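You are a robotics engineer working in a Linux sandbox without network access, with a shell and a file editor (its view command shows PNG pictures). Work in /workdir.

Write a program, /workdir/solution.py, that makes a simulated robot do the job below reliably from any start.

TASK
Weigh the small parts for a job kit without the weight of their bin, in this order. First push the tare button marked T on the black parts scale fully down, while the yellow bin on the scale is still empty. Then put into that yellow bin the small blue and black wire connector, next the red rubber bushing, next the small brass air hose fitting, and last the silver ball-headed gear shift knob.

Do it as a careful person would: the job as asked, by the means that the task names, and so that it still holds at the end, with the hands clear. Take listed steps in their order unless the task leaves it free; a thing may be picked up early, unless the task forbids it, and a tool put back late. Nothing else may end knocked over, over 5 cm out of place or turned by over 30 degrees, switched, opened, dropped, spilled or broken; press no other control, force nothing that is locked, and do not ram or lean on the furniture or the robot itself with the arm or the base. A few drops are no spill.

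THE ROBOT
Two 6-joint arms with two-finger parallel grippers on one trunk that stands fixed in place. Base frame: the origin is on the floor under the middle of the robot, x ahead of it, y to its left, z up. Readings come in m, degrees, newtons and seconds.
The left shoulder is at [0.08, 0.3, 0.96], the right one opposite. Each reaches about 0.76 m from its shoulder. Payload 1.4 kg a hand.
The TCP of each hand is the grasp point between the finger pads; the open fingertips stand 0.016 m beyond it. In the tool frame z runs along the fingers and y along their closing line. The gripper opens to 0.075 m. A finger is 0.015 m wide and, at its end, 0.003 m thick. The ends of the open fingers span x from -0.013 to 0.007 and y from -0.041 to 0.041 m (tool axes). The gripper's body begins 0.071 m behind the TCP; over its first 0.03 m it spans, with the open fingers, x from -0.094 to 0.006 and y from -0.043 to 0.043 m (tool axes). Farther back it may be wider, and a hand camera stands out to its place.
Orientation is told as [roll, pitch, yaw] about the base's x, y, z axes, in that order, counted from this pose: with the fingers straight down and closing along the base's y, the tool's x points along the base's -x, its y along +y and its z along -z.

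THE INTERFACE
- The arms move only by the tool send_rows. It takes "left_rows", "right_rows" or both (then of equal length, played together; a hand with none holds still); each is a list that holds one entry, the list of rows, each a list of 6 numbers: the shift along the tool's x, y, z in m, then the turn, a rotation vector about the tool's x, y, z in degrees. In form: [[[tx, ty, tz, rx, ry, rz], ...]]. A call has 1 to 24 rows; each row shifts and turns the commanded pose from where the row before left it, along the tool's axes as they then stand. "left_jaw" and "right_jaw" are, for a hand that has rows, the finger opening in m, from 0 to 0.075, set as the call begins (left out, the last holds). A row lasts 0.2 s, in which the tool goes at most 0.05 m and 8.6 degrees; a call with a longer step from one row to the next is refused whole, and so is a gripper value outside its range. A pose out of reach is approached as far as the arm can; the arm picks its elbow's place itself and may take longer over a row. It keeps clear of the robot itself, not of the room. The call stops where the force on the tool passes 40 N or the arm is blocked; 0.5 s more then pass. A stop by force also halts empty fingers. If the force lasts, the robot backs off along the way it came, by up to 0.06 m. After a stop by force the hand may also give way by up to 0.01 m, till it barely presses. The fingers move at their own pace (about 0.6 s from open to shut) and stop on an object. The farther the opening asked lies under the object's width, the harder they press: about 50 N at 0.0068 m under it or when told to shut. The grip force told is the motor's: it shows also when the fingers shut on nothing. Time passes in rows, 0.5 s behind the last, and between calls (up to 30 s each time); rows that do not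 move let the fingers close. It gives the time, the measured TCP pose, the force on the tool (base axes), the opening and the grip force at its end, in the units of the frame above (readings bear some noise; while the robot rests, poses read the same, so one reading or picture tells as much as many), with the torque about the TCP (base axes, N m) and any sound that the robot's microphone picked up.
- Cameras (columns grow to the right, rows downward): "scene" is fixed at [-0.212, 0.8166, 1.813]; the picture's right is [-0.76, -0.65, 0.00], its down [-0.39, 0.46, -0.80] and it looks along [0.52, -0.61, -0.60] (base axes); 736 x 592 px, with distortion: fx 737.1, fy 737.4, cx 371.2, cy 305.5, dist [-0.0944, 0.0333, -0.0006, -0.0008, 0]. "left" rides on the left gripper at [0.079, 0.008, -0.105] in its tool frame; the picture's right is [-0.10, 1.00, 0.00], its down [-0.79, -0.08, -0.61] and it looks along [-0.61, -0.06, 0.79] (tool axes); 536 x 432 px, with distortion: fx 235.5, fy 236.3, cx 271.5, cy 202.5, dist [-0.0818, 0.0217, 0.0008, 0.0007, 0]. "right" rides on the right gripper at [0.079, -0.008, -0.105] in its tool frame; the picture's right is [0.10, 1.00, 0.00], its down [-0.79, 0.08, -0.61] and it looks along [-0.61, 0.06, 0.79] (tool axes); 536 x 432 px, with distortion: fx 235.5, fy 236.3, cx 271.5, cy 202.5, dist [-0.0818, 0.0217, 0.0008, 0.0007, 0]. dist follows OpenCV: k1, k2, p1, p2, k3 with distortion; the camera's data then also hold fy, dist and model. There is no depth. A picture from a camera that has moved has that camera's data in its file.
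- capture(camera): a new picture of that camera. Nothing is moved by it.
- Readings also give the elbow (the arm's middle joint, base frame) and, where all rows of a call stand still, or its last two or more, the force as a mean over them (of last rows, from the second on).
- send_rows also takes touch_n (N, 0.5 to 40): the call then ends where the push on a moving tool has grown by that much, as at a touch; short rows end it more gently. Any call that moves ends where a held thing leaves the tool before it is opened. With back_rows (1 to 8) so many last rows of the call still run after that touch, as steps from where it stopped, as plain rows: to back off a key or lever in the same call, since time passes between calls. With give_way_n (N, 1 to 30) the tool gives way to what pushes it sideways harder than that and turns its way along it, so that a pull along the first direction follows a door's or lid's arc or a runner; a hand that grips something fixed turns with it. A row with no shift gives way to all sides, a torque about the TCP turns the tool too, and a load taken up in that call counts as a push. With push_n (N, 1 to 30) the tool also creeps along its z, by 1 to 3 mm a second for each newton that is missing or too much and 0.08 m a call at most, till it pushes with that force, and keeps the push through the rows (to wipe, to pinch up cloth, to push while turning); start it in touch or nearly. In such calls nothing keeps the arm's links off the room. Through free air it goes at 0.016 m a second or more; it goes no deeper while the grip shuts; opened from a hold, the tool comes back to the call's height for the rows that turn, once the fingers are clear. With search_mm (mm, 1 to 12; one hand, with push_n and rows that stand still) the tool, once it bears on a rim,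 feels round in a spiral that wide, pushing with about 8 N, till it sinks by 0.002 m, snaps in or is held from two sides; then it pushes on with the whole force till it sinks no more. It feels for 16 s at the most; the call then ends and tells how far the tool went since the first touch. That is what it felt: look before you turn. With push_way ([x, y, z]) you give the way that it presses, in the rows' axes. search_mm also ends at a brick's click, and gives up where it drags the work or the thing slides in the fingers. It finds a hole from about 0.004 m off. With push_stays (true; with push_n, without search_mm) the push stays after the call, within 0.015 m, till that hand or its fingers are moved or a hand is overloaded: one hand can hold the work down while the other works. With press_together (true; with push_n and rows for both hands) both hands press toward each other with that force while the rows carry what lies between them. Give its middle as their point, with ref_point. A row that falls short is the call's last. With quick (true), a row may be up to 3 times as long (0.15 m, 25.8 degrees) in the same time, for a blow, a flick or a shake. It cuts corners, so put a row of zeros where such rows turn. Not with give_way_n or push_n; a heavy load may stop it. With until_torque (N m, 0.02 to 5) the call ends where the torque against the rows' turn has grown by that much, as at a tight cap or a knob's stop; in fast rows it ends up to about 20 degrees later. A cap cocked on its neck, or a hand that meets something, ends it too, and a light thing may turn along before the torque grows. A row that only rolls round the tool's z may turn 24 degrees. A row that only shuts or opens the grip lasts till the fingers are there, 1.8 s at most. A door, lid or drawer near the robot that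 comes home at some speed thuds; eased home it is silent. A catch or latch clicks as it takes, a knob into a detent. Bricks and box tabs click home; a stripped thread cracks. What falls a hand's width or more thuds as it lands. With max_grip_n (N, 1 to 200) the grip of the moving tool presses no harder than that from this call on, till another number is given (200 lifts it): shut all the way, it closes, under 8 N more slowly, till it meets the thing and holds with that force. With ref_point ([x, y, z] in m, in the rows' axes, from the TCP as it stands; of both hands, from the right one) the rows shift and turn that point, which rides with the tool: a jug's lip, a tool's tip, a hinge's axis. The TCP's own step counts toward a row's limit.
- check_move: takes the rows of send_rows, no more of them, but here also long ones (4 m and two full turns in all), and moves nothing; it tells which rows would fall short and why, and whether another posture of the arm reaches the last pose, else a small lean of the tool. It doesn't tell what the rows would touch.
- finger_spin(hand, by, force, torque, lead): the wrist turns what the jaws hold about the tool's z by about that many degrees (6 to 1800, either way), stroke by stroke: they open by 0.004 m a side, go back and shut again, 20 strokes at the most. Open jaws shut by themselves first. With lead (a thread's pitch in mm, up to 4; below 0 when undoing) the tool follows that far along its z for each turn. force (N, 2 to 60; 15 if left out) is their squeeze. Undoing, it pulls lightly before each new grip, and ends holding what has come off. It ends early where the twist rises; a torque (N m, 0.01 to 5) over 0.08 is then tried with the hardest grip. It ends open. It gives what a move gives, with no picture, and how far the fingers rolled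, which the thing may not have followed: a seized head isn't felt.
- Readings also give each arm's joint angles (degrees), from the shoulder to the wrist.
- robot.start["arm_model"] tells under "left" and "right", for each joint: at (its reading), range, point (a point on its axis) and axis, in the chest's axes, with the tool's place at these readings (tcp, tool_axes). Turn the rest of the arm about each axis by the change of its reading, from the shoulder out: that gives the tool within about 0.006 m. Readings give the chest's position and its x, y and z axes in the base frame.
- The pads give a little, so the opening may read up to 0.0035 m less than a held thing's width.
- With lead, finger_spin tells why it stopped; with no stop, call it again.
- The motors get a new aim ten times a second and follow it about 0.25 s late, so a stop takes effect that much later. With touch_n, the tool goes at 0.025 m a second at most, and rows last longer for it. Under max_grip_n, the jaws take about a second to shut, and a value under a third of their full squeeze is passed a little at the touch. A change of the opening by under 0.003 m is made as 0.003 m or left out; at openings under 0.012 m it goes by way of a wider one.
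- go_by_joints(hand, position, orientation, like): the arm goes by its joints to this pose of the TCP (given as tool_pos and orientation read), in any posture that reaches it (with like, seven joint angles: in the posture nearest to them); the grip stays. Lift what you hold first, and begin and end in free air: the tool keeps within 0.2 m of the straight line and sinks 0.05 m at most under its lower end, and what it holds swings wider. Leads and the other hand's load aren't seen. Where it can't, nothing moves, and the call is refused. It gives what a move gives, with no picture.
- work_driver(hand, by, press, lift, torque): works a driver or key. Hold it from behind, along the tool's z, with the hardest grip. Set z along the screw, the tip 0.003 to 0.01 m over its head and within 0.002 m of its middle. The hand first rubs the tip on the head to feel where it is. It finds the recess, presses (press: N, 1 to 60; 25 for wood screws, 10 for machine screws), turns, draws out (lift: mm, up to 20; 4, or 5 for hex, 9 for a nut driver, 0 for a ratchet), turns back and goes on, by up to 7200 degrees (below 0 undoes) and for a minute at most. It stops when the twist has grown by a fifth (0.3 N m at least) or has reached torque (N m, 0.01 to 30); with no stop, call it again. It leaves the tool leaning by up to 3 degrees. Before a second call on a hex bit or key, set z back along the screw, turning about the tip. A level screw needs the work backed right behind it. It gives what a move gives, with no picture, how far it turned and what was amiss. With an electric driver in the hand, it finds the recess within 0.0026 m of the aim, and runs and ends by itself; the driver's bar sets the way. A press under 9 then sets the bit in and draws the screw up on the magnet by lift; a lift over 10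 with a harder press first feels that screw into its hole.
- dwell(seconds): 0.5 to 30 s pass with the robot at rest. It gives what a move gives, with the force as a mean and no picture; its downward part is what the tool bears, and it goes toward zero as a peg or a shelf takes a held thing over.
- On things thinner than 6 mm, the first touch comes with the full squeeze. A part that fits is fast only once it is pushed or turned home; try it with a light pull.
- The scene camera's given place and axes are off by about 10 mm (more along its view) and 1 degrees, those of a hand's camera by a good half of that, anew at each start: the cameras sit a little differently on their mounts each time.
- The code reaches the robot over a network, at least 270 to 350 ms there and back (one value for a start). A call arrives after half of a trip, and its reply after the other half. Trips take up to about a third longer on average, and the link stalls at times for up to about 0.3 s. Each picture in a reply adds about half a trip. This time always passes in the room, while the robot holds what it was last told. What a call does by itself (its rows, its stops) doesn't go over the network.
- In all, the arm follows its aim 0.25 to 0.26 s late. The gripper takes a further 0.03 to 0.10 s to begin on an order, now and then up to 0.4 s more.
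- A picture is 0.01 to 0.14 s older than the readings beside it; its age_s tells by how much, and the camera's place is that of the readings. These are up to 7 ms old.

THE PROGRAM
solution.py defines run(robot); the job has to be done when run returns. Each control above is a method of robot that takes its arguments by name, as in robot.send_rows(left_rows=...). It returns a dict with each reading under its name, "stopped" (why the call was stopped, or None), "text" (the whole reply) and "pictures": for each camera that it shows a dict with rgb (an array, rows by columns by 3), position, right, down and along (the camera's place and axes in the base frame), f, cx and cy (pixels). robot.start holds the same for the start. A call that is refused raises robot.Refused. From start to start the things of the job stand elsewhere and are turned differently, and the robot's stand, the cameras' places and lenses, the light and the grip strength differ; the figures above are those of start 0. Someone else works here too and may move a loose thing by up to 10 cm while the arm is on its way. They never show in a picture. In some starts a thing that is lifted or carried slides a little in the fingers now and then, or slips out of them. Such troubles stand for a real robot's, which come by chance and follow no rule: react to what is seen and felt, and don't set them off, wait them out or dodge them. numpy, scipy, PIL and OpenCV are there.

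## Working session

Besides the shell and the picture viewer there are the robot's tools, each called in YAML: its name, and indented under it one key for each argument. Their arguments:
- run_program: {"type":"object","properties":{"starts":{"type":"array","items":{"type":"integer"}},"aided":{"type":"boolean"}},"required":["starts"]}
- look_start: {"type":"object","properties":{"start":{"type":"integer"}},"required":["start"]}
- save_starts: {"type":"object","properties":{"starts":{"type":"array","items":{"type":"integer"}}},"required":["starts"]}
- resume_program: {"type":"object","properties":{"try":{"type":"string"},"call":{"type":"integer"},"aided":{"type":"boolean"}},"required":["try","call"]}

Start 0 reads:
clock: 0.0
left_tool_pos: [0.3054, 0.2981, 0.8866]
left_orientation: [-0.4, 0.0, -0.5]
left_ft_force: [-0.2, -0.5, 0.9]
left_wrist_torque: [-0.02, 0.02, -0.05]
left_width: 0.075
left_finger_force: 0.1
left_joint angles: [0.3, 7.8, 0.0, 118.0, 54.3, 89.6, -0.2]
left_elbow: [0.116, 0.3001, 1.2219]
right_tool_pos: [0.3064, -0.3005, 0.8846]
right_orientation: [0.4, -0.2, 0.1]
right_ft_force: [-0.4, 0.1, -0.3]
right_wrist_torque: [0.02, 0.0, 0.02]
right_width: 0.075
right_finger_force: 0.0
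right_joint angles: [-0.3, 8.0, 0.0, 118.3, 53.5, 89.6, -0.3]
right_elbow: [0.117, -0.3, 1.2211]
chest position: [0.0001, 0.0, 0.96]
chest axes: [[1.0, 0.0, 0.0], [0.0, 1.0, 0.0], [0.0, 0.0, 1.0]]
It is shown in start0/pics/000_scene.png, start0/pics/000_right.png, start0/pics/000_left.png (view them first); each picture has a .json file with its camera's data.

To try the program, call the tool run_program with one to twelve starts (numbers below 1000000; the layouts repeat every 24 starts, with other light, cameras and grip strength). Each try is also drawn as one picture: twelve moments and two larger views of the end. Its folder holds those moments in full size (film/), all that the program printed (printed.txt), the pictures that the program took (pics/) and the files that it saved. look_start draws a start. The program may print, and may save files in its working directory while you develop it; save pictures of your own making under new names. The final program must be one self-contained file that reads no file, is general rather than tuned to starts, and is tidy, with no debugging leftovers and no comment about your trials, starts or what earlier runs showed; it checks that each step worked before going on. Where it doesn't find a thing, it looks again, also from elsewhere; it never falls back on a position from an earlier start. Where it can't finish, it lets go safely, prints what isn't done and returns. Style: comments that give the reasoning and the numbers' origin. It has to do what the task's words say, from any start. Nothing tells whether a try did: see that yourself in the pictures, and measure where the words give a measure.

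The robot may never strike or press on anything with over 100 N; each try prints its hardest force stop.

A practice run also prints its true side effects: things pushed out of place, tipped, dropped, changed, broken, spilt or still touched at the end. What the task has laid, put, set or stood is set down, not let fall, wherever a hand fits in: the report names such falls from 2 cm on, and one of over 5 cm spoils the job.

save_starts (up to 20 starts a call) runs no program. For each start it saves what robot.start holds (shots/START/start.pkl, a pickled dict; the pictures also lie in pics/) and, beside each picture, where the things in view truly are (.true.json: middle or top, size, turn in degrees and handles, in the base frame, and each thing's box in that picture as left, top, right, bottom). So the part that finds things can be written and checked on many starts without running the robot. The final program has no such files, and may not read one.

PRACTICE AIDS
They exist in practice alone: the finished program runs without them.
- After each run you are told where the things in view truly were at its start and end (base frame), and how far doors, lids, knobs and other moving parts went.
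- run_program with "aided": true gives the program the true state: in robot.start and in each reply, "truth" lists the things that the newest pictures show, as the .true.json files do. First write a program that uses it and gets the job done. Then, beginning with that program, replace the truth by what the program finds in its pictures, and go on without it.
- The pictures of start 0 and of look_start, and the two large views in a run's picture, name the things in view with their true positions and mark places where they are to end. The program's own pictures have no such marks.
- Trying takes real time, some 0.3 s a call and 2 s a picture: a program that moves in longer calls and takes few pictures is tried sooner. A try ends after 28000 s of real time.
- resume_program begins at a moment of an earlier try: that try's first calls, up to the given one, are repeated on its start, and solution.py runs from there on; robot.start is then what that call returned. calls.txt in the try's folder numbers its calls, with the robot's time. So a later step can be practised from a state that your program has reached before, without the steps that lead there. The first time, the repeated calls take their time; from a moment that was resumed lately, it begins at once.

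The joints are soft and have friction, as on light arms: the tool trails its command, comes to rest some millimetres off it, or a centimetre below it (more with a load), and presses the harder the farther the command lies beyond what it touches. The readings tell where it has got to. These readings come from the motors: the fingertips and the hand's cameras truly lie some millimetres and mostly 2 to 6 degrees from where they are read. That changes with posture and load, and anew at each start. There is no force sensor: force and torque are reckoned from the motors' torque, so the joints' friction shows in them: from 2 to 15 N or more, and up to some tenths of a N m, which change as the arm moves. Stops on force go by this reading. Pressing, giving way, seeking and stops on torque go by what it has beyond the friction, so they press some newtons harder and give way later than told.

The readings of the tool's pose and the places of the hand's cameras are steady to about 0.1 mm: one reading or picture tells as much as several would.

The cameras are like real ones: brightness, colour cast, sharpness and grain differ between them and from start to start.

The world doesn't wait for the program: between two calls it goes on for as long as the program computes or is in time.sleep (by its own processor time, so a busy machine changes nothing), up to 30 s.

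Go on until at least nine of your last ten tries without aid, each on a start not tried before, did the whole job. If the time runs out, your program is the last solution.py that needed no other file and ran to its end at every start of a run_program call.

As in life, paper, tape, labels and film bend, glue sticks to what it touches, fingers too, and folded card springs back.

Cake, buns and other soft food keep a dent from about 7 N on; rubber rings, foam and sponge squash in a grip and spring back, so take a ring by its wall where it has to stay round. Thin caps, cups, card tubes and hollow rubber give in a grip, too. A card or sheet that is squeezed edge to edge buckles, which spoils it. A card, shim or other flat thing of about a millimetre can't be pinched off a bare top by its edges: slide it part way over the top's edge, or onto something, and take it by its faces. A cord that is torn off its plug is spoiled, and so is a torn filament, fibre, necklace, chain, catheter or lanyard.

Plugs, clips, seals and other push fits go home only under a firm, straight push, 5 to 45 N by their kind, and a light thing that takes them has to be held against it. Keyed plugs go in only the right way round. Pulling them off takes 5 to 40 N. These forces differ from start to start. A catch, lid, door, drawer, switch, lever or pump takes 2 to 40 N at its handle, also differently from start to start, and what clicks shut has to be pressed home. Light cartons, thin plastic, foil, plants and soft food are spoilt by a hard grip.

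```bash
cd /workdir; ls -laR . | head -50; cat start0/pics/*.json; nproc; free -g; python3 -c "import cv2, scipy, numpy; print(cv2.__version__, scipy.__version__, numpy.__version__)"; pip list 2>/dev/null
```

```text
.:
total 16
drwxr-xr-x  4 agent agent 4096 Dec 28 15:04 .
drwxr-xr-x 22 root  root  4096 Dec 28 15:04 ..
drwxr-xr-x  2 agent agent 4096 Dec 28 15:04 pics
drwxr-xr-x  3 agent agent 4096 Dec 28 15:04 start0

./pics:
total 8
drwxr-xr-x 2 agent agent 4096 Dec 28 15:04 .
drwxr-xr-x 4 agent agent 4096 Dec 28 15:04 ..

./start0:
total 12
drwxr-xr-x 3 agent agent 4096 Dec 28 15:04 .
drwxr-xr-x 4 agent agent 4096 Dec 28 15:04 ..
drwxr-xr-x 2 agent agent 4096 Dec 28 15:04 pics

./start0/pics:
total 1276
drwxr-xr-x 2 agent agent   4096 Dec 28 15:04 .
drwxr-xr-x 3 agent agent   4096 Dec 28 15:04 ..
-rw-r--r-- 1 agent agent    277 Jan  1  1970 000_left.json
-rw-r--r-- 1 agent agent 282169 Jan  1  1970 000_left.png
-rw-r--r-- 1 agent agent    277 Jan  1  1970 000_right.json
-rw-r--r-- 1 agent agent 320217 Jan  1  1970 000_right.png
-rw-r--r-- 1 agent agent    277 Jan  1  1970 000_scene.json
-rw-r--r-- 1 agent agent 676545 Jan  1  1970 000_scene.png
{"position": [0.2257, 0.307, 0.9914], "right": [0.1062, 0.9943, -0.0073], "down": [0.7863, -0.0795, 0.6127], "along": [0.6087, -0.0708, -0.7903], "f": 235.5, "cx": 271.5, "cy": 202.5, "fy": 236.3, "dist": [-0.0818, 0.0217, 0.0008, 0.0007, 0], "model": "radial", "age_s": 0.042}{"position": [0.2263, -0.3087, 0.9886], "right": [-0.0987, 0.9951, 0.0054], "down": [0.7842, 0.0744, 0.6161], "along": [0.6126, 0.0651, -0.7876], "f": 235.5, "cx": 271.5, "cy": 202.5, "fy": 236.3, "dist": [-0.0818, 0.0217, 0.0008, 0.0007, 0], "model": "radial", "age_s": 0.047}{"position": [-0.212, 0.8166, 1.813], "right": [-0.7583, -0.652, 0.0], "down": [-0.3926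, 0.4566, -0.7984], "along": [0.5205, -0.6054, -0.6021], "f": 737.1, "cx": 371.2, "cy": 305.5, "fy": 737.4, "dist": [-0.0944, 0.0333, -0.0006, -0.0008, 0], "model": "radial", "age_s": 0.043}2
               total        used        free      shared  buff/cache   available
Mem:               3           0           3           0           0           3
Swap:              0           0           0
4.12.0 1.16.1 2.3.5
```

View /workdir/start0/pics/000_scene.png

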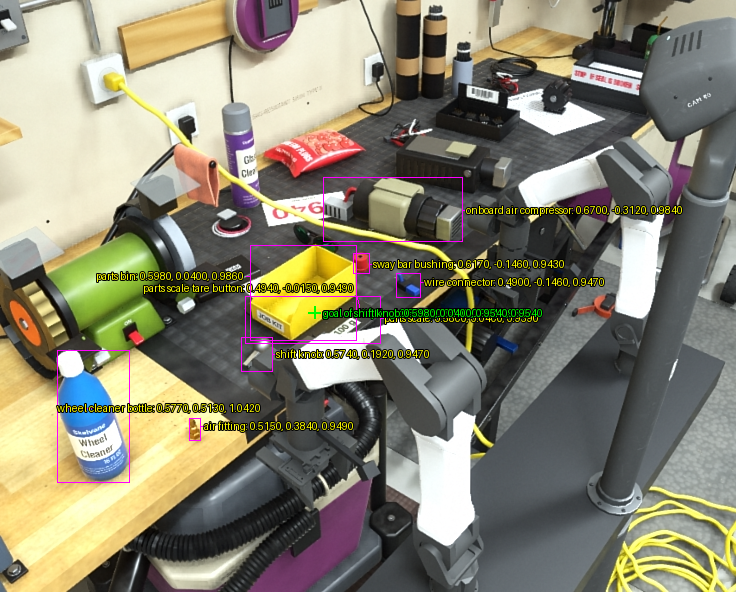

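View /workdir/start0/pics/000_right.png

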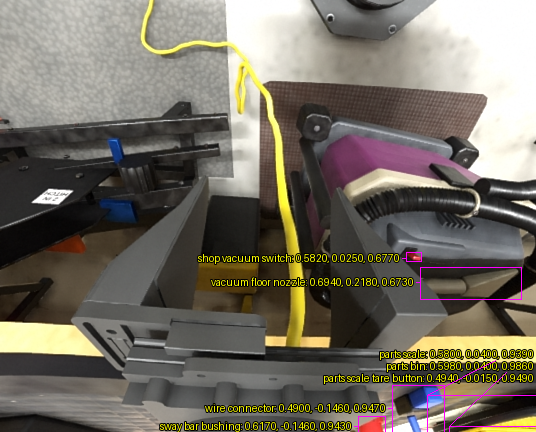

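View /workdir/start0/pics/000_left.png

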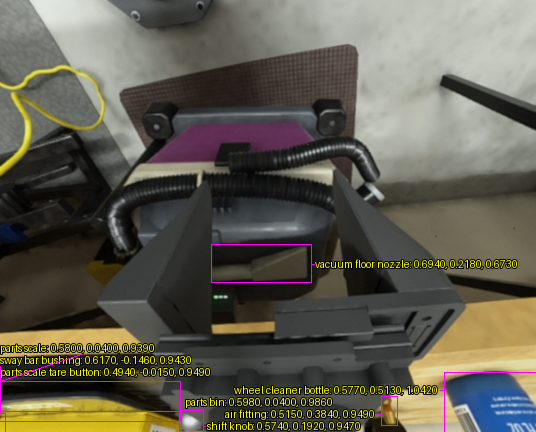

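save_starts:
  starts: [0,1,2,3,4,5,6,7,8,9,10,11,12,13,14,15,16,17,18,19]

```text
shots/0: start.pkl, pics/000_scene.true.json, pics/000_right.true.json, pics/000_left.true.json
shots/1: start.pkl, pics/000_scene.true.json, pics/000_right.true.json, pics/000_left.true.json
shots/2: start.pkl, pics/000_scene.true.json, pics/000_right.true.json, pics/000_left.true.json
shots/3: start.pkl, pics/000_scene.true.json, pics/000_right.true.json, pics/000_left.true.json
shots/4: start.pkl, pics/000_scene.true.json, pics/000_right.true.json, pics/000_left.true.json
shots/5: start.pkl, pics/000_scene.true.json, pics/000_right.true.json, pics/000_left.true.json
shots/6: start.pkl, pics/000_scene.true.json, pics/000_right.true.json, pics/000_left.true.json
shots/7: start.pkl, pics/000_scene.true.json, pics/000_right.true.json, pics/000_left.true.json
shots/8: start.pkl, pics/000_scene.true.json, pics/000_right.true.json, pics/000_left.true.json
shots/9: start.pkl, pics/000_scene.true.json, pics/000_right.true.json, pics/000_left.true.json
shots/10: start.pkl, pics/000_scene.true.json, pics/000_right.true.json, pics/000_left.true.json
shots/11: start.pkl, pics/000_scene.true.json, pics/000_right.true.json, pics/000_left.true.json
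shots/12: start.pkl, pics/000_scene.true.json, pics/000_right.true.json, pics/000_left.true.json
shots/13: start.pkl, pics/000_scene.true.json, pics/000_right.true.json, pics/000_left.true.json
shots/14: start.pkl, pics/000_scene.true.json, pics/000_right.true.json, pics/000_left.true.json
shots/15: start.pkl, pics/000_scene.true.json, pics/000_right.true.json, pics/000_left.true.json
shots/16: start.pkl, pics/000_scene.true.json, pics/000_right.true.json, pics/000_left.true.json
shots/17: start.pkl, pics/000_scene.true.json, pics/000_right.true.json, pics/000_left.true.json
shots/18: start.pkl, pics/000_scene.true.json, pics/000_right.true.json, pics/000_left.true.json
shots/19: start.pkl, pics/000_scene.true.json, pics/000_right.true.json, pics/000_left.true.json
```

look_start:
  start: 1

```text
clock: 0.0
left_tool_pos: [0.3964, 0.3005, 0.8868]
left_orientation: [-0.5, 0.1, 0.0]
left_ft_force: [-0.6, 0.1, -0.7]
left_wrist_torque: [0.02, 0.03, -0.01]
left_width: 0.075
left_finger_force: 0.1
left_joint angles: [-0.3, 26.6, 0.0, 93.0, 60.5, 89.5, -0.3]
left_elbow: [0.198, 0.3011, 1.1959]
right_tool_pos: [0.3975, -0.303, 0.8843]
right_orientation: [-0.4, -0.1, 0.0]
right_ft_force: [-0.4, -0.1, 0.9]
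right_wrist_torque: [-0.03, 0.01, -0.02]
right_width: 0.075
right_finger_force: 0.0
right_joint angles: [-0.3, 26.8, 0.0, 93.4, 59.8, 90.4, -0.3]
right_elbow: [0.199, -0.3009, 1.1961]
chest position: [-0.0001, -0.0, 0.9598]
chest axes: [[1.0, 0.0, 0.0], [0.0, 1.0, 0.0], [0.0, 0.0, 1.0]]
pictures: runs/002_start1/pics/000_scene.png, runs/002_start1/pics/000_right.png, runs/002_start1/pics/000_left.png
```

```bash
cd /workdir; ls shots/0 shots/0/pics; cat shots/0/pics/000_scene.true.json; python3 -c "
import pickle
d=pickle.load(open('shots/0/start.pkl','rb'))
for k,v in d.items():
    if k=='pictures':
        for c,p in v.items(): print(c,{a:(b if a!='rgb' else b.shape) for a,b in p.items()})
    else: print(k,v)
"
```

```text
shots/0:
pics
start.pkl

shots/0/pics:
000_left.json
000_left.png
000_left.true.json
000_right.json
000_right.png
000_right.true.json
000_scene.json
000_scene.png
000_scene.true.json
{"time_s": 0.0, "things": [{"name": "parts scale tare button", "centre": [0.494, -0.015, 0.949], "handles": [[0.494, -0.015, 0.951]], "moves": "slides", "axis": [0.0, 0.0, -1.0], "now": -0.0, "shut_open": [0.0, 0.002], "box": [360, 310, 369, 317]}, {"name": "wire connector", "centre": [0.49, -0.146, 0.947], "size": [0.051, 0.02, 0.033], "yaw": -6.0, "tilt": 0, "foot_top_z": [0.93, 0.963], "box": [396, 273, 420, 297]}, {"name": "parts bin", "centre": [0.598, 0.04, 0.986], "size": [0.105, 0.18, 0.075], "yaw": 180.0, "tilt": 0, "foot_top_z": [0.948, 1.023], "box": [250, 245, 356, 340]}, {"name": "sway bar bushing", "centre": [0.617, -0.146, 0.943], "size": [0.037, 0.037, 0.027], "yaw": 3.0, "tilt": 0, "foot_top_z": [0.93, 0.957], "box": [353, 253, 369, 273]}, {"name": "air fitting", "centre": [0.515, 0.384, 0.949], "size": [0.019, 0.016, 0.038], "yaw": -102.0, "tilt": 0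, "foot_top_z": [0.93, 0.968], "box": [189, 418, 200, 440]}, {"name": "shift knob", "centre": [0.574, 0.192, 0.947], "size": [0.072, 0.034, 0.034], "yaw": 102.0, "tilt": 0, "foot_top_z": [0.93, 0.964], "box": [241, 337, 272, 371]}, {"name": "onboard air compressor", "centre": [0.67, -0.312, 0.984], "size": [0.325, 0.11, 0.107], "yaw": -170.0, "tilt": 0, "foot_top_z": [0.93, 1.037], "box": [323, 177, 462, 241]}, {"name": "wheel cleaner bottle", "centre": [0.577, 0.513, 1.042], "size": [0.074, 0.074, 0.225], "yaw": -120.0, "tilt": 0, "foot_top_z": [0.93, 1.155], "box": [57, 350, 129, 482]}, {"name": "parts scale", "centre": [0.58, 0.04, 0.939], "size": [0.17, 0.22, 0.018], "yaw": -90.0, "tilt": 0, "foot_top_z": [0.93, 0.948], "box": [245, 296, 380, 343]}, {"name": "shop vacuum switch", "centre": [0.582, 0.025, 0.677], "handles": [[0.578, 0.026, 0.684]], "moves": "turns", "axis": [0.1, 0.99, 0.0], "pivot": [0.589, 0.024, 0.661], "now": -0.0, "shut_open": [0.0, 50.0]}, {"name": "vacuum floor nozzle", "centre": [0.694, 0.218, 0.673], "size": [0.268, 0.12, 0.036], "yaw": -90.0, "tilt": 0, "foot_top_z": [0.655, 0.691]}]}stopped None
text clock: 0.0
left_tool_pos: [0.3054, 0.2981, 0.8866]
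left_orientation: [-0.4, 0.0, -0.5]
left_ft_force: [-0.2, -0.5, 0.9]
left_wrist_torque: [-0.02, 0.02, -0.05]
left_width: 0.075
left_finger_force: 0.1
left_joint angles: [0.3, 7.8, 0.0, 118.0, 54.3, 89.6, -0.2]
left_elbow: [0.116, 0.3001, 1.2219]
right_tool_pos: [0.3064, -0.3005, 0.8846]
right_orientation: [0.4, -0.2, 0.1]
right_ft_force: [-0.4, 0.1, -0.3]
right_wrist_torque: [0.02, 0.0, 0.02]
right_width: 0.075
right_finger_force: 0.0
right_joint angles: [-0.3, 8.0, 0.0, 118.3, 53.5, 89.6, -0.3]
right_elbow: [0.117, -0.3, 1.2211]
chest position: [0.0001, 0.0, 0.96]
chest axes: [[1.0, 0.0, 0.0], [0.0, 1.0, 0.0], [0.0, 0.0, 1.0]]
clock 0.0
left_tool_pos [0.3054, 0.2981, 0.8866]
left_orientation [-0.4, 0.0, -0.5]
left_ft_force [-0.2, -0.5, 0.9]
left_wrist_torque [-0.02, 0.02, -0.05]
left_width 0.075
left_finger_force 0.1
left_joint angles [0.3, 7.8, 0.0, 118.0, 54.3, 89.6, -0.2]
left_elbow [0.116, 0.3001, 1.2219]
right_tool_pos [0.3064, -0.3005, 0.8846]
right_orientation [0.4, -0.2, 0.1]
right_ft_force [-0.4, 0.1, -0.3]
right_wrist_torque [0.02, 0.0, 0.02]
right_width 0.075
right_finger_force 0.0
right_joint angles [-0.3, 8.0, 0.0, 118.3, 53.5, 89.6, -0.3]
right_elbow [0.117, -0.3, 1.2211]
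chest position [0.0001, 0.0, 0.96]
chest axes [[1.0, 0.0, 0.0], [0.0, 1.0, 0.0], [0.0, 0.0, 1.0]]
scene {'position': array([-0.212 ,  0.8166,  1.813 ]), 'right': array([-0.7583, -0.652 ,  0.    ]), 'down': array([-0.3926,  0.4566, -0.7984]), 'along': array([ 0.5205, -0.6054, -0.6021]), 'f': 737.1, 'cx': 371.2, 'cy': 305.5, 'fy': 737.4, 'dist': array([-0.0944,  0.0333, -0.0006, -0.0008,  0.    ]), 'model': 'radial', 'age_s': 0.043, 'rgb': (592, 736, 3)}
right {'position': array([ 0.2263, -0.3087,  0.9886]), 'right': array([-0.0987,  0.9951,  0.0054]), 'down': array([0.7842, 0.0744, 0.6161]), 'along': array([ 0.6126,  0.0651, -0.7876]), 'f': 235.5, 'cx': 271.5, 'cy': 202.5, 'fy': 236.3, 'dist': array([-0.0818,  0.0217,  0.0008,  0.0007,  0.    ]), 'model': 'radial', 'age_s': 0.047, 'rgb': (432, 536, 3)}
left {'position': array([0.2257, 0.307 , 0.9914]), 'right': array([ 0.1062,  0.9943, -0.0073]), 'down': array([ 0.7863, -0.0795,  0.6127]), 'along': array([ 0.6087, -0.0708, -0.7903]), 'f': 235.5, 'cx': 271.5, 'cy': 202.5, 'fy': 236.3, 'dist': array([-0.0818,  0.0217,  0.0008,  0.0007,  0.    ]), 'model': 'radial', 'age_s': 0.042, 'rgb': (432, 536, 3)}
arm_model {'left': {'at': [0.27, 7.77, 0.0, 118.01, 54.25, 89.63, -0.23], 'range': [[-148.0, 173.0], [-88.0, 118.0], [0.0, 0.0], [2.0, 175.0], [-88.0, 88.0], [2.0, 178.0], [-118.0, 118.0]], 'point': [[0.06, 0.3, -0.0409], [0.08, 0.2999, 0.0], [0.08, 0.2999, 0.0], [0.1157, 0.2997, 0.2616], [0.3495, 0.2986, 0.167], [0.389, 0.2985, 0.093], [0.3495, 0.2984, 0.0577]], 'axis': [[0.0, 0.0, -1.0], [0.0047, 1.0, 0.0], [0.0, 0.0, 0.0], [0.0047, 1.0, 0.0], [0.0047, 1.0, 0.0], [1.0, -0.0047, -0.0006], [0.0007, 0.0064, 1.0]], 'slides': [False, False, False, False, False, False, False], 'tcp': [0.3054, 0.298, -0.0733], 'tool_axes': [[-1.0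, 0.0086, 0.0006], [0.0086, 0.9999, -0.0064], [-0.0007, -0.0064, -1.0]]}, 'right': {'at': [-0.25, 7.95, 0.0, 118.31, 53.53, 89.65, -0.32], 'range': [[-148.0, 173.0], [-88.0, 118.0], [0.0, 0.0], [2.0, 175.0], [-88.0, 88.0], [2.0, 178.0], [-118.0, 118.0]], 'point': [[0.06, -0.3, -0.0409], [0.08, -0.3001, 0.0], [0.08, -0.3001, 0.0], [0.1165, -0.3002, 0.2615], [0.3495, -0.3012, 0.1649], [0.3893, -0.3014, 0.0911], [0.3499, -0.3011, 0.0556]], 'axis': [[0.0, 0.0, 1.0], [0.0044, 1.0, 0.0], [0.0, 0.0, 0.0], [0.0044, 1.0, 0.0], [0.0044, 1.0, 0.0], [-1.0, 0.0044, -0.0037], [0.0037, 0.0061, -1.0]], 'slides': [False, False, False, False, False, False, False], 'tcp': [0.3064, -0.3003, -0.0755], 'tool_axes': [[-1.0, -0.0011, -0.0037], [-0.0011, 1.0, 0.0061], [0.0037, 0.0061, -1.0]]}}
```

View /workdir/runs/002_start1/pics/000_scene.png

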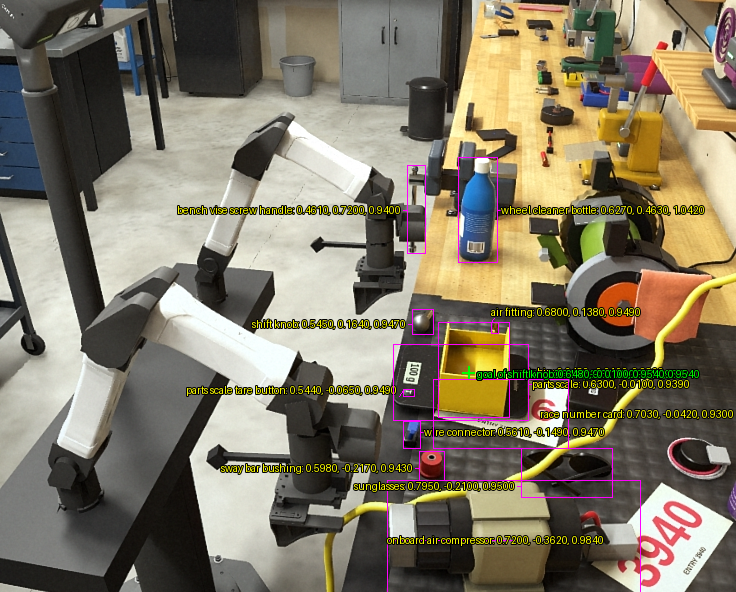

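```bash
cd /workdir; cat > tab.py <<'E'
import pickle, json, glob, numpy as np, sys
ss=sorted(int(p.split('/')[1]) for p in glob.glob('shots/*/start.pkl'))
for s in ss:
    d=pickle.load(open(f'shots/{s}/start.pkl','rb'))
    T={}
    for c in ['scene','left','right']:
        for t in json.load(open(f'shots/{s}/pics/000_{c}.true.json'))['things']: T.setdefault(t['name'],t)
    p=d['pictures']['scene']
    print(s,'cam',p['position'],p['along'],p['f'],p['rgb'].shape, d['pictures']['left']['f'],d['pictures']['left']['rgb'].shape,'L',d['left_tool_pos'],'R',d['right_tool_pos'],d['chest position'])
    for n in ['parts scale','parts bin','parts scale tare button','wire connector','sway bar bushing','air fitting','shift knob']:
        t=T.pop(n,None)
        print('    ',n, t and (t['centre'],t.get('size'),t.get('yaw'),t.get('tilt')))
    print('     others',[(n,t['centre']) for n,t in T.items()])
E
python3 tab.py
```

```text
0 cam [-0.212   0.8166  1.813 ] [ 0.5205 -0.6054 -0.6021] 737.1 (592, 736, 3) 235.5 (432, 536, 3) L [0.3054, 0.2981, 0.8866] R [0.3064, -0.3005, 0.8846] [0.0001, 0.0, 0.96]
     parts scale ([0.58, 0.04, 0.939], [0.17, 0.22, 0.018], -90.0, 0)
     parts bin ([0.598, 0.04, 0.986], [0.105, 0.18, 0.075], 180.0, 0)
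     parts scale tare button ([0.494, -0.015, 0.949], None, None, None)
     wire connector ([0.49, -0.146, 0.947], [0.051, 0.02, 0.033], -6.0, 0)
     sway bar bushing ([0.617, -0.146, 0.943], [0.037, 0.037, 0.027], 3.0, 0)
     air fitting ([0.515, 0.384, 0.949], [0.019, 0.016, 0.038], -102.0, 0)
     shift knob ([0.574, 0.192, 0.947], [0.072, 0.034, 0.034], 102.0, 0)
     others [('onboard air compressor', [0.67, -0.312, 0.984]), ('wheel cleaner bottle', [0.577, 0.513, 1.042]), ('shop vacuum switch', [0.582, 0.025, 0.677]), ('vacuum floor nozzle', [0.694, 0.218, 0.673])]
1 cam [ 0.6508 -1.0013  1.7286] [-0.1412  0.8253 -0.5468] 737.1 (592, 736, 3) 235.5 (432, 536, 3) L [0.3964, 0.3005, 0.8868] R [0.3975, -0.303, 0.8843] [-0.0001, -0.0, 0.9598]
     parts scale ([0.63, -0.01, 0.939], [0.17, 0.22, 0.018], -90.0, 0)
     parts bin ([0.648, -0.01, 0.986], [0.105, 0.18, 0.075], 180.0, 0)
     parts scale tare button ([0.544, -0.065, 0.949], None, None, None)
     wire connector ([0.561, -0.149, 0.947], [0.051, 0.02, 0.033], -93.0, 0)
     sway bar bushing ([0.598, -0.217, 0.943], [0.037, 0.037, 0.027], 153.0, 0)
     air fitting ([0.68, 0.138, 0.949], [0.019, 0.016, 0.038], -171.0, 0)
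     shift knob ([0.545, 0.164, 0.947], [0.072, 0.034, 0.034], 78.0, 0)
     others [('wheel cleaner bottle', [0.627, 0.463, 1.042]), ('onboard air compressor', [0.72, -0.362, 0.984]), ('race number card', [0.703, -0.042, 0.93]), ('sunglasses', [0.795, -0.21, 0.95]), ('shop vacuum switch', [0.632, -0.025, 0.677]), ('vacuum floor nozzle', [0.744, 0.168, 0.673]), ('bench vise screw handle', [0.461, 0.72, 0.94])]
2 cam [ 0.7861 -0.4911  1.72  ] [-0.3641  0.5506 -0.7512] 713.8 (592, 736, 3) 235.5 (432, 536, 3) L [0.3975, 0.2969, 0.8844] R [0.3989, -0.2963, 0.8838] [-0.0001, 0.0, 0.96]
     parts scale ([0.63, 0.04, 0.939], [0.17, 0.22, 0.018], -90.0, 0)
     parts bin ([0.648, 0.04, 0.986], [0.105, 0.18, 0.075], 180.0, 0)
     parts scale tare button ([0.544, -0.015, 0.949], None, None, None)
     wire connector ([0.599, -0.203, 0.947], [0.051, 0.02, 0.033], 169.0, 0)
     sway bar bushing ([0.562, -0.117, 0.943], [0.037, 0.037, 0.027], -106.0, 0)
     air fitting ([0.63, 0.209, 0.949], [0.019, 0.016, 0.038], 134.0, 0)
     shift knob ([0.558, 0.198, 0.947], [0.072, 0.034, 0.034], 69.0, 0)
     others [('onboard air compressor', [0.72, -0.312, 0.984]), ('wheel cleaner bottle', [0.627, 0.513, 1.042]), ('vacuum floor nozzle', [0.744, 0.218, 0.673]), ('shop vacuum switch', [0.632, 0.025, 0.677]), ('bench grinder switch', [0.809, 0.315, 0.961]), ('race number card', [0.703, 0.008, 0.93]), ('sunglasses', [0.795, -0.16, 0.95])]
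3 cam [ 0.4274 -0.718   1.6136] [ 0.131   0.7501 -0.6482] 663.6 (592, 736, 3) 235.5 (432, 536, 3) L [0.3964, 0.2988, 0.8861] R [0.3971, -0.3008, 0.8843] [-0.0, 0.0, 0.9599]
     parts scale ([0.63, -0.11, 0.939], [0.17, 0.22, 0.018], -90.0, 0)
     parts bin ([0.648, -0.11, 0.986], [0.105, 0.18, 0.075], 180.0, 0)
     parts scale tare button ([0.544, -0.165, 0.949], None, None, None)
     wire connector ([0.586, -0.305, 0.947], [0.051, 0.02, 0.033], 121.0, 0)
     sway bar bushing ([0.685, -0.326, 0.943], [0.037, 0.037, 0.027], 128.0, 0)
     air fitting ([0.616, 0.201, 0.949], [0.019, 0.016, 0.038], 133.0, 0)
     shift knob ([0.71, 0.053, 0.947], [0.072, 0.034, 0.034], 7.0, 0)
     others [('wheel cleaner bottle', [0.627, 0.363, 1.042]), ('bench vise screw handle', [0.461, 0.62, 0.94]), ('race number card', [0.703, -0.142, 0.93]), ('onboard air compressor', [0.72, -0.462, 0.984]), ('shop vacuum switch', [0.632, -0.125, 0.677]), ('bench vise jaw', [0.55, 0.62, 1.014]), ('sunglasses', [0.795, -0.31, 0.95])]
4 cam [0.2624 0.469  1.7949] [ 0.2187 -0.564  -0.7963] 706.6 (592, 736, 3) 235.5 (432, 536, 3) L [0.3056, 0.3012, 0.8846] R [0.3068, -0.3007, 0.8847] [0.0, -0.0, 0.96]
     parts scale ([0.58, -0.01, 0.939], [0.17, 0.22, 0.018], -90.0, 0)
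     parts bin ([0.598, -0.01, 0.986], [0.105, 0.18, 0.075], 180.0, 0)
     parts scale tare button ([0.494, -0.065, 0.949], None, None, None)
     wire connector ([0.498, -0.209, 0.947], [0.051, 0.02, 0.033], 112.0, 0)
     sway bar bushing ([0.57, -0.223, 0.943], [0.037, 0.037, 0.027], -150.0, 0)
     air fitting ([0.603, 0.263, 0.949], [0.019, 0.016, 0.038], -17.0, 0)
     shift knob ([0.552, 0.138, 0.947], [0.072, 0.034, 0.034], -170.0, 0)
     others [('wheel cleaner bottle', [0.577, 0.463, 1.042]), ('onboard air compressor', [0.67, -0.362, 0.984]), ('race number card', [0.653, -0.042, 0.93]), ('shop vacuum switch', [0.582, -0.025, 0.677])]
5 cam [0.7521 0.6937 1.5167] [-0.2641 -0.8307 -0.4901] 708.7 (592, 736, 3) 235.5 (432, 536, 3) L [0.3976, 0.2995, 0.8856] R [0.3985, -0.2976, 0.8845] [0.0001, -0.0, 0.9599]
     parts scale ([0.63, -0.06, 0.939], [0.17, 0.22, 0.018], -90.0, 0)
     parts bin ([0.648, -0.06, 0.986], [0.105, 0.18, 0.075], 180.0, 0)
     parts scale tare button ([0.544, -0.115, 0.949], None, None, None)
     wire connector ([0.541, -0.208, 0.947], [0.051, 0.02, 0.033], -35.0, 0)
     sway bar bushing ([0.646, -0.275, 0.943], [0.037, 0.037, 0.027], 42.0, 0)
     air fitting ([0.587, 0.184, 0.949], [0.019, 0.016, 0.038], -125.0, 0)
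     shift knob ([0.701, 0.081, 0.947], [0.072, 0.034, 0.034], 43.0, 0)
     others [('wheel cleaner bottle', [0.627, 0.413, 1.042]), ('onboard air compressor', [0.72, -0.412, 0.984]), ('race number card', [0.703, -0.092, 0.93]), ('shop vacuum switch', [0.632, -0.075, 0.677]), ('sunglasses', [0.795, -0.26, 0.95]), ('bench grinder switch', [0.809, 0.215, 0.961]), ('vacuum floor nozzle', [0.744, 0.118, 0.673])]
6 cam [ 0.4733 -0.708   1.5728] [-0.0634  0.8312 -0.5523] 713.8 (592, 736, 3) 235.5 (432, 536, 3) L [0.3068, 0.3001, 0.8852] R [0.3061, -0.2998, 0.8845] [0.0, -0.0, 0.96]
     parts scale ([0.58, 0.04, 0.939], [0.17, 0.22, 0.018], -90.0, 0)
     parts bin ([0.598, 0.04, 0.986], [0.105, 0.18, 0.075], 180.0, 0)
     parts scale tare button ([0.494, -0.015, 0.949], None, None, None)
     wire connector ([0.511, -0.141, 0.947], [0.051, 0.02, 0.033], -57.0, 0)
     sway bar bushing ([0.58, -0.168, 0.943], [0.037, 0.037, 0.027], 127.0, 0)
     air fitting ([0.6, 0.196, 0.949], [0.019, 0.016, 0.038], -31.0, 0)
     shift knob ([0.519, 0.195, 0.947], [0.072, 0.034, 0.034], 100.0, 0)
     others [('onboard air compressor', [0.67, -0.312, 0.984]), ('wheel cleaner bottle', [0.577, 0.513, 1.042]), ('shop vacuum switch', [0.582, 0.025, 0.677]), ('vacuum floor nozzle', [0.694, 0.218, 0.673])]
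7 cam [ 0.1422 -0.6106  1.6138] [ 0.3797  0.6354 -0.6724] 550.0 (592, 736, 3) 235.5 (432, 536, 3) L [0.3029, 0.3, 0.8866] R [0.3078, -0.3002, 0.8845] [0.0001, 0.0002, 0.9599]
     parts scale ([0.58, -0.06, 0.939], [0.17, 0.22, 0.018], -90.0, 0)
     parts bin ([0.598, -0.06, 0.986], [0.105, 0.18, 0.075], 180.0, 0)
     parts scale tare button ([0.494, -0.115, 0.949], None, None, None)
     wire connector ([0.531, -0.265, 0.947], [0.051, 0.02, 0.033], 78.0, 0)
     sway bar bushing ([0.591, -0.216, 0.943], [0.037, 0.037, 0.027], 101.0, 0)
     air fitting ([0.634, 0.228, 0.949], [0.019, 0.016, 0.038], 17.0, 0)
     shift knob ([0.627, 0.091, 0.947], [0.072, 0.034, 0.034], 26.0, 0)
     others [('wheel cleaner bottle', [0.577, 0.413, 1.042]), ('onboard air compressor', [0.67, -0.412, 0.984]), ('bench vise screw handle', [0.411, 0.67, 0.94]), ('race number card', [0.653, -0.092, 0.93]), ('shop vacuum switch', [0.582, -0.075, 0.677]), ('bench vise jaw', [0.5, 0.67, 1.014]), ('sunglasses', [0.745, -0.26, 0.95])]
8 cam [ 1.0159 -0.4818  1.5564] [-0.5972  0.5614 -0.5729] 693.6 (592, 736, 3) 235.5 (432, 536, 3) L [0.397, 0.3026, 0.8858] R [0.3984, -0.2953, 0.8848] [0.0002, 0.0, 0.9601]
     parts scale ([0.63, 0.04, 0.939], [0.17, 0.22, 0.018], -90.0, 0)
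     parts bin ([0.648, 0.04, 0.986], [0.105, 0.18, 0.075], 180.0, 0)
     parts scale tare button ([0.544, -0.015, 0.949], None, None, None)
     wire connector ([0.555, -0.191, 0.947], [0.051, 0.02, 0.033], 172.0, 0)
     sway bar bushing ([0.657, -0.19, 0.943], [0.037, 0.037, 0.027], -54.0, 0)
     air fitting ([0.652, 0.342, 0.949], [0.019, 0.016, 0.038], 43.0, 0)
     shift knob ([0.638, 0.183, 0.947], [0.072, 0.034, 0.034], 46.0, 0)
     others [('onboard air compressor', [0.72, -0.312, 0.984]), ('wheel cleaner bottle', [0.627, 0.513, 1.042]), ('vacuum floor nozzle', [0.744, 0.218, 0.673]), ('shop vacuum switch', [0.632, 0.025, 0.677]), ('race number card', [0.703, 0.008, 0.93]), ('sunglasses', [0.795, -0.16, 0.95])]
9 cam [0.1713 0.5051 1.6974] [ 0.3671 -0.5576 -0.7445] 558.9 (592, 736, 3) 235.5 (432, 536, 3) L [0.3976, 0.2975, 0.8863] R [0.3976, -0.3006, 0.8844] [-0.0, 0.0002, 0.96]
     parts scale ([0.63, -0.01, 0.939], [0.17, 0.22, 0.018], -90.0, 0)
     parts bin ([0.648, -0.01, 0.986], [0.105, 0.18, 0.075], 180.0, 0)
     parts scale tare button ([0.544, -0.065, 0.949], None, None, None)
     wire connector ([0.569, -0.198, 0.947], [0.051, 0.02, 0.033], -167.0, 0)
     sway bar bushing ([0.651, -0.169, 0.943], [0.037, 0.037, 0.027], 167.0, 0)
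     air fitting ([0.616, 0.297, 0.949], [0.019, 0.016, 0.038], -88.0, 0)
     shift knob ([0.618, 0.15, 0.947], [0.072, 0.034, 0.034], 71.0, 0)
     others [('wheel cleaner bottle', [0.627, 0.463, 1.042]), ('onboard air compressor', [0.72, -0.362, 0.984]), ('race number card', [0.703, -0.042, 0.93]), ('sunglasses', [0.795, -0.21, 0.95]), ('shop vacuum switch', [0.632, -0.025, 0.677]), ('bench grinder switch', [0.809, 0.265, 0.961]), ('vacuum floor nozzle', [0.744, 0.168, 0.673])]
10 cam [ 0.7722 -0.613   1.6258] [-0.3401  0.6284 -0.6995] 628.2 (592, 736, 3) 235.5 (432, 536, 3) L [0.3993, 0.2968, 0.8861] R [0.3976, -0.2979, 0.8846] [0.0001, -0.0001, 0.96]
     parts scale ([0.63, -0.06, 0.939], [0.17, 0.22, 0.018], -90.0, 0)
     parts bin ([0.648, -0.06, 0.986], [0.105, 0.18, 0.075], 180.0, 0)
     parts scale tare button ([0.544, -0.115, 0.949], None, None, None)
     wire connector ([0.657, -0.291, 0.947], [0.051, 0.02, 0.033], 126.0, 0)
     sway bar bushing ([0.56, -0.222, 0.943], [0.037, 0.037, 0.027], 43.0, 0)
     air fitting ([0.519, 0.211, 0.949], [0.019, 0.016, 0.038], 146.0, 0)
     shift knob ([0.54, 0.081, 0.947], [0.072, 0.034, 0.034], 152.0, 0)
     others [('wheel cleaner bottle', [0.627, 0.413, 1.042]), ('onboard air compressor', [0.72, -0.412, 0.984]), ('race number card', [0.703, -0.092, 0.93]), ('bench vise screw handle', [0.461, 0.67, 0.94]), ('shop vacuum switch', [0.632, -0.075, 0.677]), ('sunglasses', [0.795, -0.26, 0.95]), ('bench vise jaw', [0.55, 0.67, 1.014]), ('bench grinder switch', [0.809, 0.215, 0.961]), ('vacuum floor nozzle', [0.744, 0.118, 0.673])]
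11 cam [ 0.9819 -0.4152  1.6296] [-0.6004  0.463  -0.652 ] 705.6 (592, 736, 3) 235.5 (432, 536, 3) L [0.307, 0.3006, 0.885] R [0.3072, -0.3005, 0.8846] [0.0001, 0.0001, 0.9599]
     parts scale ([0.58, -0.01, 0.939], [0.17, 0.22, 0.018], -90.0, 0)
     parts bin ([0.598, -0.01, 0.986], [0.105, 0.18, 0.075], 180.0, 0)
     parts scale tare button ([0.494, -0.065, 0.949], None, None, None)
     wire connector ([0.528, -0.179, 0.947], [0.051, 0.02, 0.033], -69.0, 0)
     sway bar bushing ([0.619, -0.188, 0.943], [0.037, 0.037, 0.027], 148.0, 0)
     air fitting ([0.521, 0.324, 0.949], [0.019, 0.016, 0.038], -127.0, 0)
     shift knob ([0.53, 0.161, 0.947], [0.072, 0.034, 0.034], 22.0, 0)
     others [('wheel cleaner bottle', [0.577, 0.463, 1.042]), ('onboard air compressor', [0.67, -0.362, 0.984]), ('race number card', [0.653, -0.042, 0.93]), ('bench vise screw handle', [0.411, 0.72, 0.94])]
12 cam [0.2374 0.4889 1.7773] [ 0.2566 -0.6427 -0.7219] 737.1 (592, 736, 3) 235.5 (432, 536, 3) L [0.3062, 0.3029, 0.885] R [0.3033, -0.3023, 0.8843] [-0.0001, -0.0, 0.9602]
     parts scale ([0.58, -0.06, 0.939], [0.17, 0.22, 0.018], -90.0, 0)
     parts bin ([0.598, -0.06, 0.986], [0.105, 0.18, 0.075], 180.0, 0)
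     parts scale tare button ([0.494, -0.115, 0.949], None, None, None)
     wire connector ([0.497, -0.275, 0.947], [0.051, 0.02, 0.033], -147.0, 0)
     sway bar bushing ([0.615, -0.271, 0.943], [0.037, 0.037, 0.027], 118.0, 0)
     air fitting ([0.616, 0.131, 0.949], [0.019, 0.016, 0.038], 89.0, 0)
     shift knob ([0.632, 0.069, 0.947], [0.072, 0.034, 0.034], -166.0, 0)
     others [('wheel cleaner bottle', [0.577, 0.413, 1.042]), ('onboard air compressor', [0.67, -0.412, 0.984]), ('race number card', [0.653, -0.092, 0.93]), ('shop vacuum switch', [0.582, -0.075, 0.677]), ('sunglasses', [0.745, -0.26, 0.95])]
13 cam [ 0.1623 -0.405   1.8123] [ 0.3648  0.4997 -0.7856] 737.1 (592, 736, 3) 235.5 (432, 536, 3) L [0.306, 0.3025, 0.8852] R [0.3064, -0.2986, 0.8844] [0.0, -0.0, 0.9601]
     parts scale ([0.58, 0.04, 0.939], [0.17, 0.22, 0.018], -90.0, 0)
     parts bin ([0.598, 0.04, 0.986], [0.105, 0.18, 0.075], 180.0, 0)
     parts scale tare button ([0.494, -0.015, 0.949], None, None, None)
     wire connector ([0.586, -0.102, 0.947], [0.051, 0.02, 0.033], 12.0, 0)
     sway bar bushing ([0.562, -0.175, 0.943], [0.037, 0.037, 0.027], -119.0, 0)
     air fitting ([0.479, 0.372, 0.949], [0.019, 0.016, 0.038], -74.0, 0)
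     shift knob ([0.6, 0.218, 0.947], [0.072, 0.034, 0.034], 64.0, 0)
     others [('onboard air compressor', [0.67, -0.312, 0.984]), ('wheel cleaner bottle', [0.577, 0.513, 1.042]), ('shop vacuum switch', [0.582, 0.025, 0.677]), ('vacuum floor nozzle', [0.694, 0.218, 0.673])]
14 cam [-0.0127 -0.4535  1.6588] [ 0.5428  0.4611 -0.7019] 561.1 (592, 736, 3) 235.5 (432, 536, 3) L [0.3927, 0.3023, 0.8925] R [0.3061, -0.3003, 0.8844] [-0.0001, 0.0, 0.96]
     parts scale ([0.58, -0.06, 0.939], [0.17, 0.22, 0.018], -90.0, 0)
     parts bin ([0.598, -0.06, 0.986], [0.105, 0.18, 0.075], 180.0, 0)
     parts scale tare button ([0.494, -0.115, 0.949], None, None, None)
     wire connector ([0.54, -0.215, 0.947], [0.051, 0.02, 0.033], 116.0, 0)
     sway bar bushing ([0.626, -0.245, 0.943], [0.037, 0.037, 0.027], 23.0, 0)
     air fitting ([0.586, 0.171, 0.949], [0.019, 0.016, 0.038], 147.0, 0)
     shift knob ([0.509, 0.096, 0.947], [0.072, 0.034, 0.034], 87.0, 0)
     others [('wheel cleaner bottle', [0.577, 0.413, 1.042]), ('bench vise screw handle', [0.411, 0.67, 0.94]), ('onboard air compressor', [0.67, -0.412, 0.984]), ('bench grinder switch', [0.759, 0.215, 0.961]), ('bench vise jaw', [0.5, 0.67, 1.014]), ('race number card', [0.653, -0.092, 0.93]), ('vacuum floor nozzle', [0.694, 0.118, 0.673]), ('shop vacuum switch', [0.582, -0.075, 0.677]), ('sunglasses', [0.745, -0.26, 0.95])]
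15 cam [0.5929 0.6811 1.6891] [-0.1783 -0.6596 -0.7302] 606.7 (592, 736, 3) 235.5 (432, 536, 3) L [0.3077, 0.3025, 0.8846] R [0.3056, -0.3003, 0.8844] [-0.0001, -0.0, 0.9599]
     parts scale ([0.58, 0.04, 0.939], [0.17, 0.22, 0.018], -90.0, 0)
     parts bin ([0.598, 0.04, 0.986], [0.105, 0.18, 0.075], 180.0, 0)
     parts scale tare button ([0.494, -0.015, 0.949], None, None, None)
     wire connector ([0.539, -0.183, 0.947], [0.051, 0.02, 0.033], 71.0, 0)
     sway bar bushing ([0.595, -0.151, 0.943], [0.037, 0.037, 0.027], -117.0, 0)
     air fitting ([0.532, 0.365, 0.949], [0.019, 0.016, 0.038], -108.0, 0)
     shift knob ([0.498, 0.194, 0.947], [0.072, 0.034, 0.034], -173.0, 0)
     others [('onboard air compressor', [0.67, -0.312, 0.984]), ('wheel cleaner bottle', [0.577, 0.513, 1.042]), ('shop vacuum switch', [0.582, 0.025, 0.677]), ('vacuum floor nozzle', [0.694, 0.218, 0.673])]
16 cam [0.7888 0.401  1.7913] [-0.2968 -0.4811 -0.8249] 642.9 (592, 736, 3) 235.5 (432, 536, 3) L [0.3963, 0.2997, 0.8928] R [0.3981, -0.3028, 0.8845] [-0.0001, 0.0001, 0.9599]
     parts scale ([0.63, -0.06, 0.939], [0.17, 0.22, 0.018], -90.0, 0)
     parts bin ([0.648, -0.06, 0.986], [0.105, 0.18, 0.075], 180.0, 0)
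     parts scale tare button ([0.544, -0.115, 0.949], None, None, None)
     wire connector ([0.548, -0.188, 0.947], [0.051, 0.02, 0.033], 79.0, 0)
     sway bar bushing ([0.581, -0.26, 0.943], [0.037, 0.037, 0.027], -4.0, 0)
     air fitting ([0.621, 0.214, 0.949], [0.019, 0.016, 0.038], -32.0, 0)
     shift knob ([0.697, 0.096, 0.947], [0.072, 0.034, 0.034], -79.0, 0)
     others [('wheel cleaner bottle', [0.627, 0.413, 1.042]), ('onboard air compressor', [0.72, -0.412, 0.984]), ('race number card', [0.703, -0.092, 0.93]), ('shop vacuum switch', [0.632, -0.075, 0.677]), ('sunglasses', [0.795, -0.26, 0.95]), ('bench grinder switch', [0.809, 0.215, 0.961]), ('vacuum floor nozzle', [0.744, 0.118, 0.673])]
17 cam [ 0.6689 -0.6275  1.6541] [-0.2353  0.7147 -0.6586] 730.9 (592, 736, 3) 235.5 (432, 536, 3) L [0.3078, 0.3002, 0.8855] R [0.3059, -0.299, 0.8847] [0.0001, 0.0, 0.9599]
     parts scale ([0.58, 0.04, 0.939], [0.17, 0.22, 0.018], -90.0, 0)
     parts bin ([0.598, 0.04, 0.986], [0.105, 0.18, 0.075], 180.0, 0)
     parts scale tare button ([0.494, -0.015, 0.949], None, None, None)
     wire connector ([0.533, -0.128, 0.947], [0.051, 0.02, 0.033], -104.0, 0)
     sway bar bushing ([0.623, -0.164, 0.943], [0.037, 0.037, 0.027], -127.0, 0)
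     air fitting ([0.483, 0.298, 0.949], [0.019, 0.016, 0.038], -112.0, 0)
     shift knob ([0.661, 0.182, 0.947], [0.072, 0.034, 0.034], 114.0, 0)
     others [('onboard air compressor', [0.67, -0.312, 0.984]), ('wheel cleaner bottle', [0.577, 0.513, 1.042]), ('shop vacuum switch', [0.582, 0.025, 0.677]), ('vacuum floor nozzle', [0.694, 0.218, 0.673])]
18 cam [ 0.852  -0.4577  1.6421] [-0.5174  0.5182 -0.681 ] 689.8 (592, 736, 3) 235.5 (432, 536, 3) L [0.3064, 0.3025, 0.885] R [0.3059, -0.303, 0.8847] [0.0001, -0.0001, 0.9601]
     parts scale ([0.53, -0.01, 0.939], [0.17, 0.22, 0.018], -90.0, 0)
     parts bin ([0.548, -0.01, 0.986], [0.105, 0.18, 0.075], 180.0, 0)
     parts scale tare button ([0.444, -0.065, 0.949], None, None, None)
     wire connector ([0.497, -0.236, 0.947], [0.051, 0.02, 0.033], 82.0, 0)
     sway bar bushing ([0.578, -0.184, 0.943], [0.037, 0.037, 0.027], 180.0, 0)
     air fitting ([0.587, 0.283, 0.949], [0.019, 0.016, 0.038], -45.0, 0)
     shift knob ([0.585, 0.131, 0.947], [0.072, 0.034, 0.034], 102.0, 0)
     others [('wheel cleaner bottle', [0.527, 0.463, 1.042]), ('onboard air compressor', [0.62, -0.362, 0.984]), ('race number card', [0.603, -0.042, 0.93]), ('sunglasses', [0.695, -0.21, 0.95]), ('shop vacuum switch', [0.532, -0.025, 0.677]), ('vacuum floor nozzle', [0.644, 0.168, 0.673]), ('bench vise screw handle', [0.361, 0.72, 0.94])]
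19 cam [ 0.1967 -0.535   1.7207] [ 0.3434  0.6447 -0.683 ] 737.1 (592, 736, 3) 235.5 (432, 536, 3) L [0.3076, 0.3004, 0.885] R [0.3049, -0.3004, 0.8845] [-0.0, -0.0002, 0.96]
     parts scale ([0.58, 0.04, 0.939], [0.17, 0.22, 0.018], -90.0, 0)
     parts bin ([0.598, 0.04, 0.986], [0.105, 0.18, 0.075], 180.0, 0)
     parts scale tare button ([0.494, -0.015, 0.949], None, None, None)
     wire connector ([0.491, -0.131, 0.947], [0.051, 0.02, 0.033], 84.0, 0)
     sway bar bushing ([0.632, -0.194, 0.943], [0.037, 0.037, 0.027], 164.0, 0)
     air fitting ([0.578, 0.257, 0.949], [0.019, 0.016, 0.038], -33.0, 0)
     shift knob ([0.528, 0.19, 0.947], [0.072, 0.034, 0.034], 36.0, 0)
     others [('onboard air compressor', [0.67, -0.312, 0.984]), ('wheel cleaner bottle', [0.577, 0.513, 1.042]), ('shop vacuum switch', [0.582, 0.025, 0.677]), ('vacuum floor nozzle', [0.694, 0.218, 0.673])]
```

```bash
cd /workdir
python3 -c "
from PIL import Image
for k,ss in enumerate([[2,3,4,5],[7,8,14,18]]):
    W=Image.new('RGB',(736*2,592*2))
    for i,s in enumerate(ss):
        W.paste(Image.open(f'shots/{s}/pics/000_scene.png'),((i%2)*736,(i//2)*592))
    W.save(f'pics/m{k}.png')
"
```

```text
(no output)
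```

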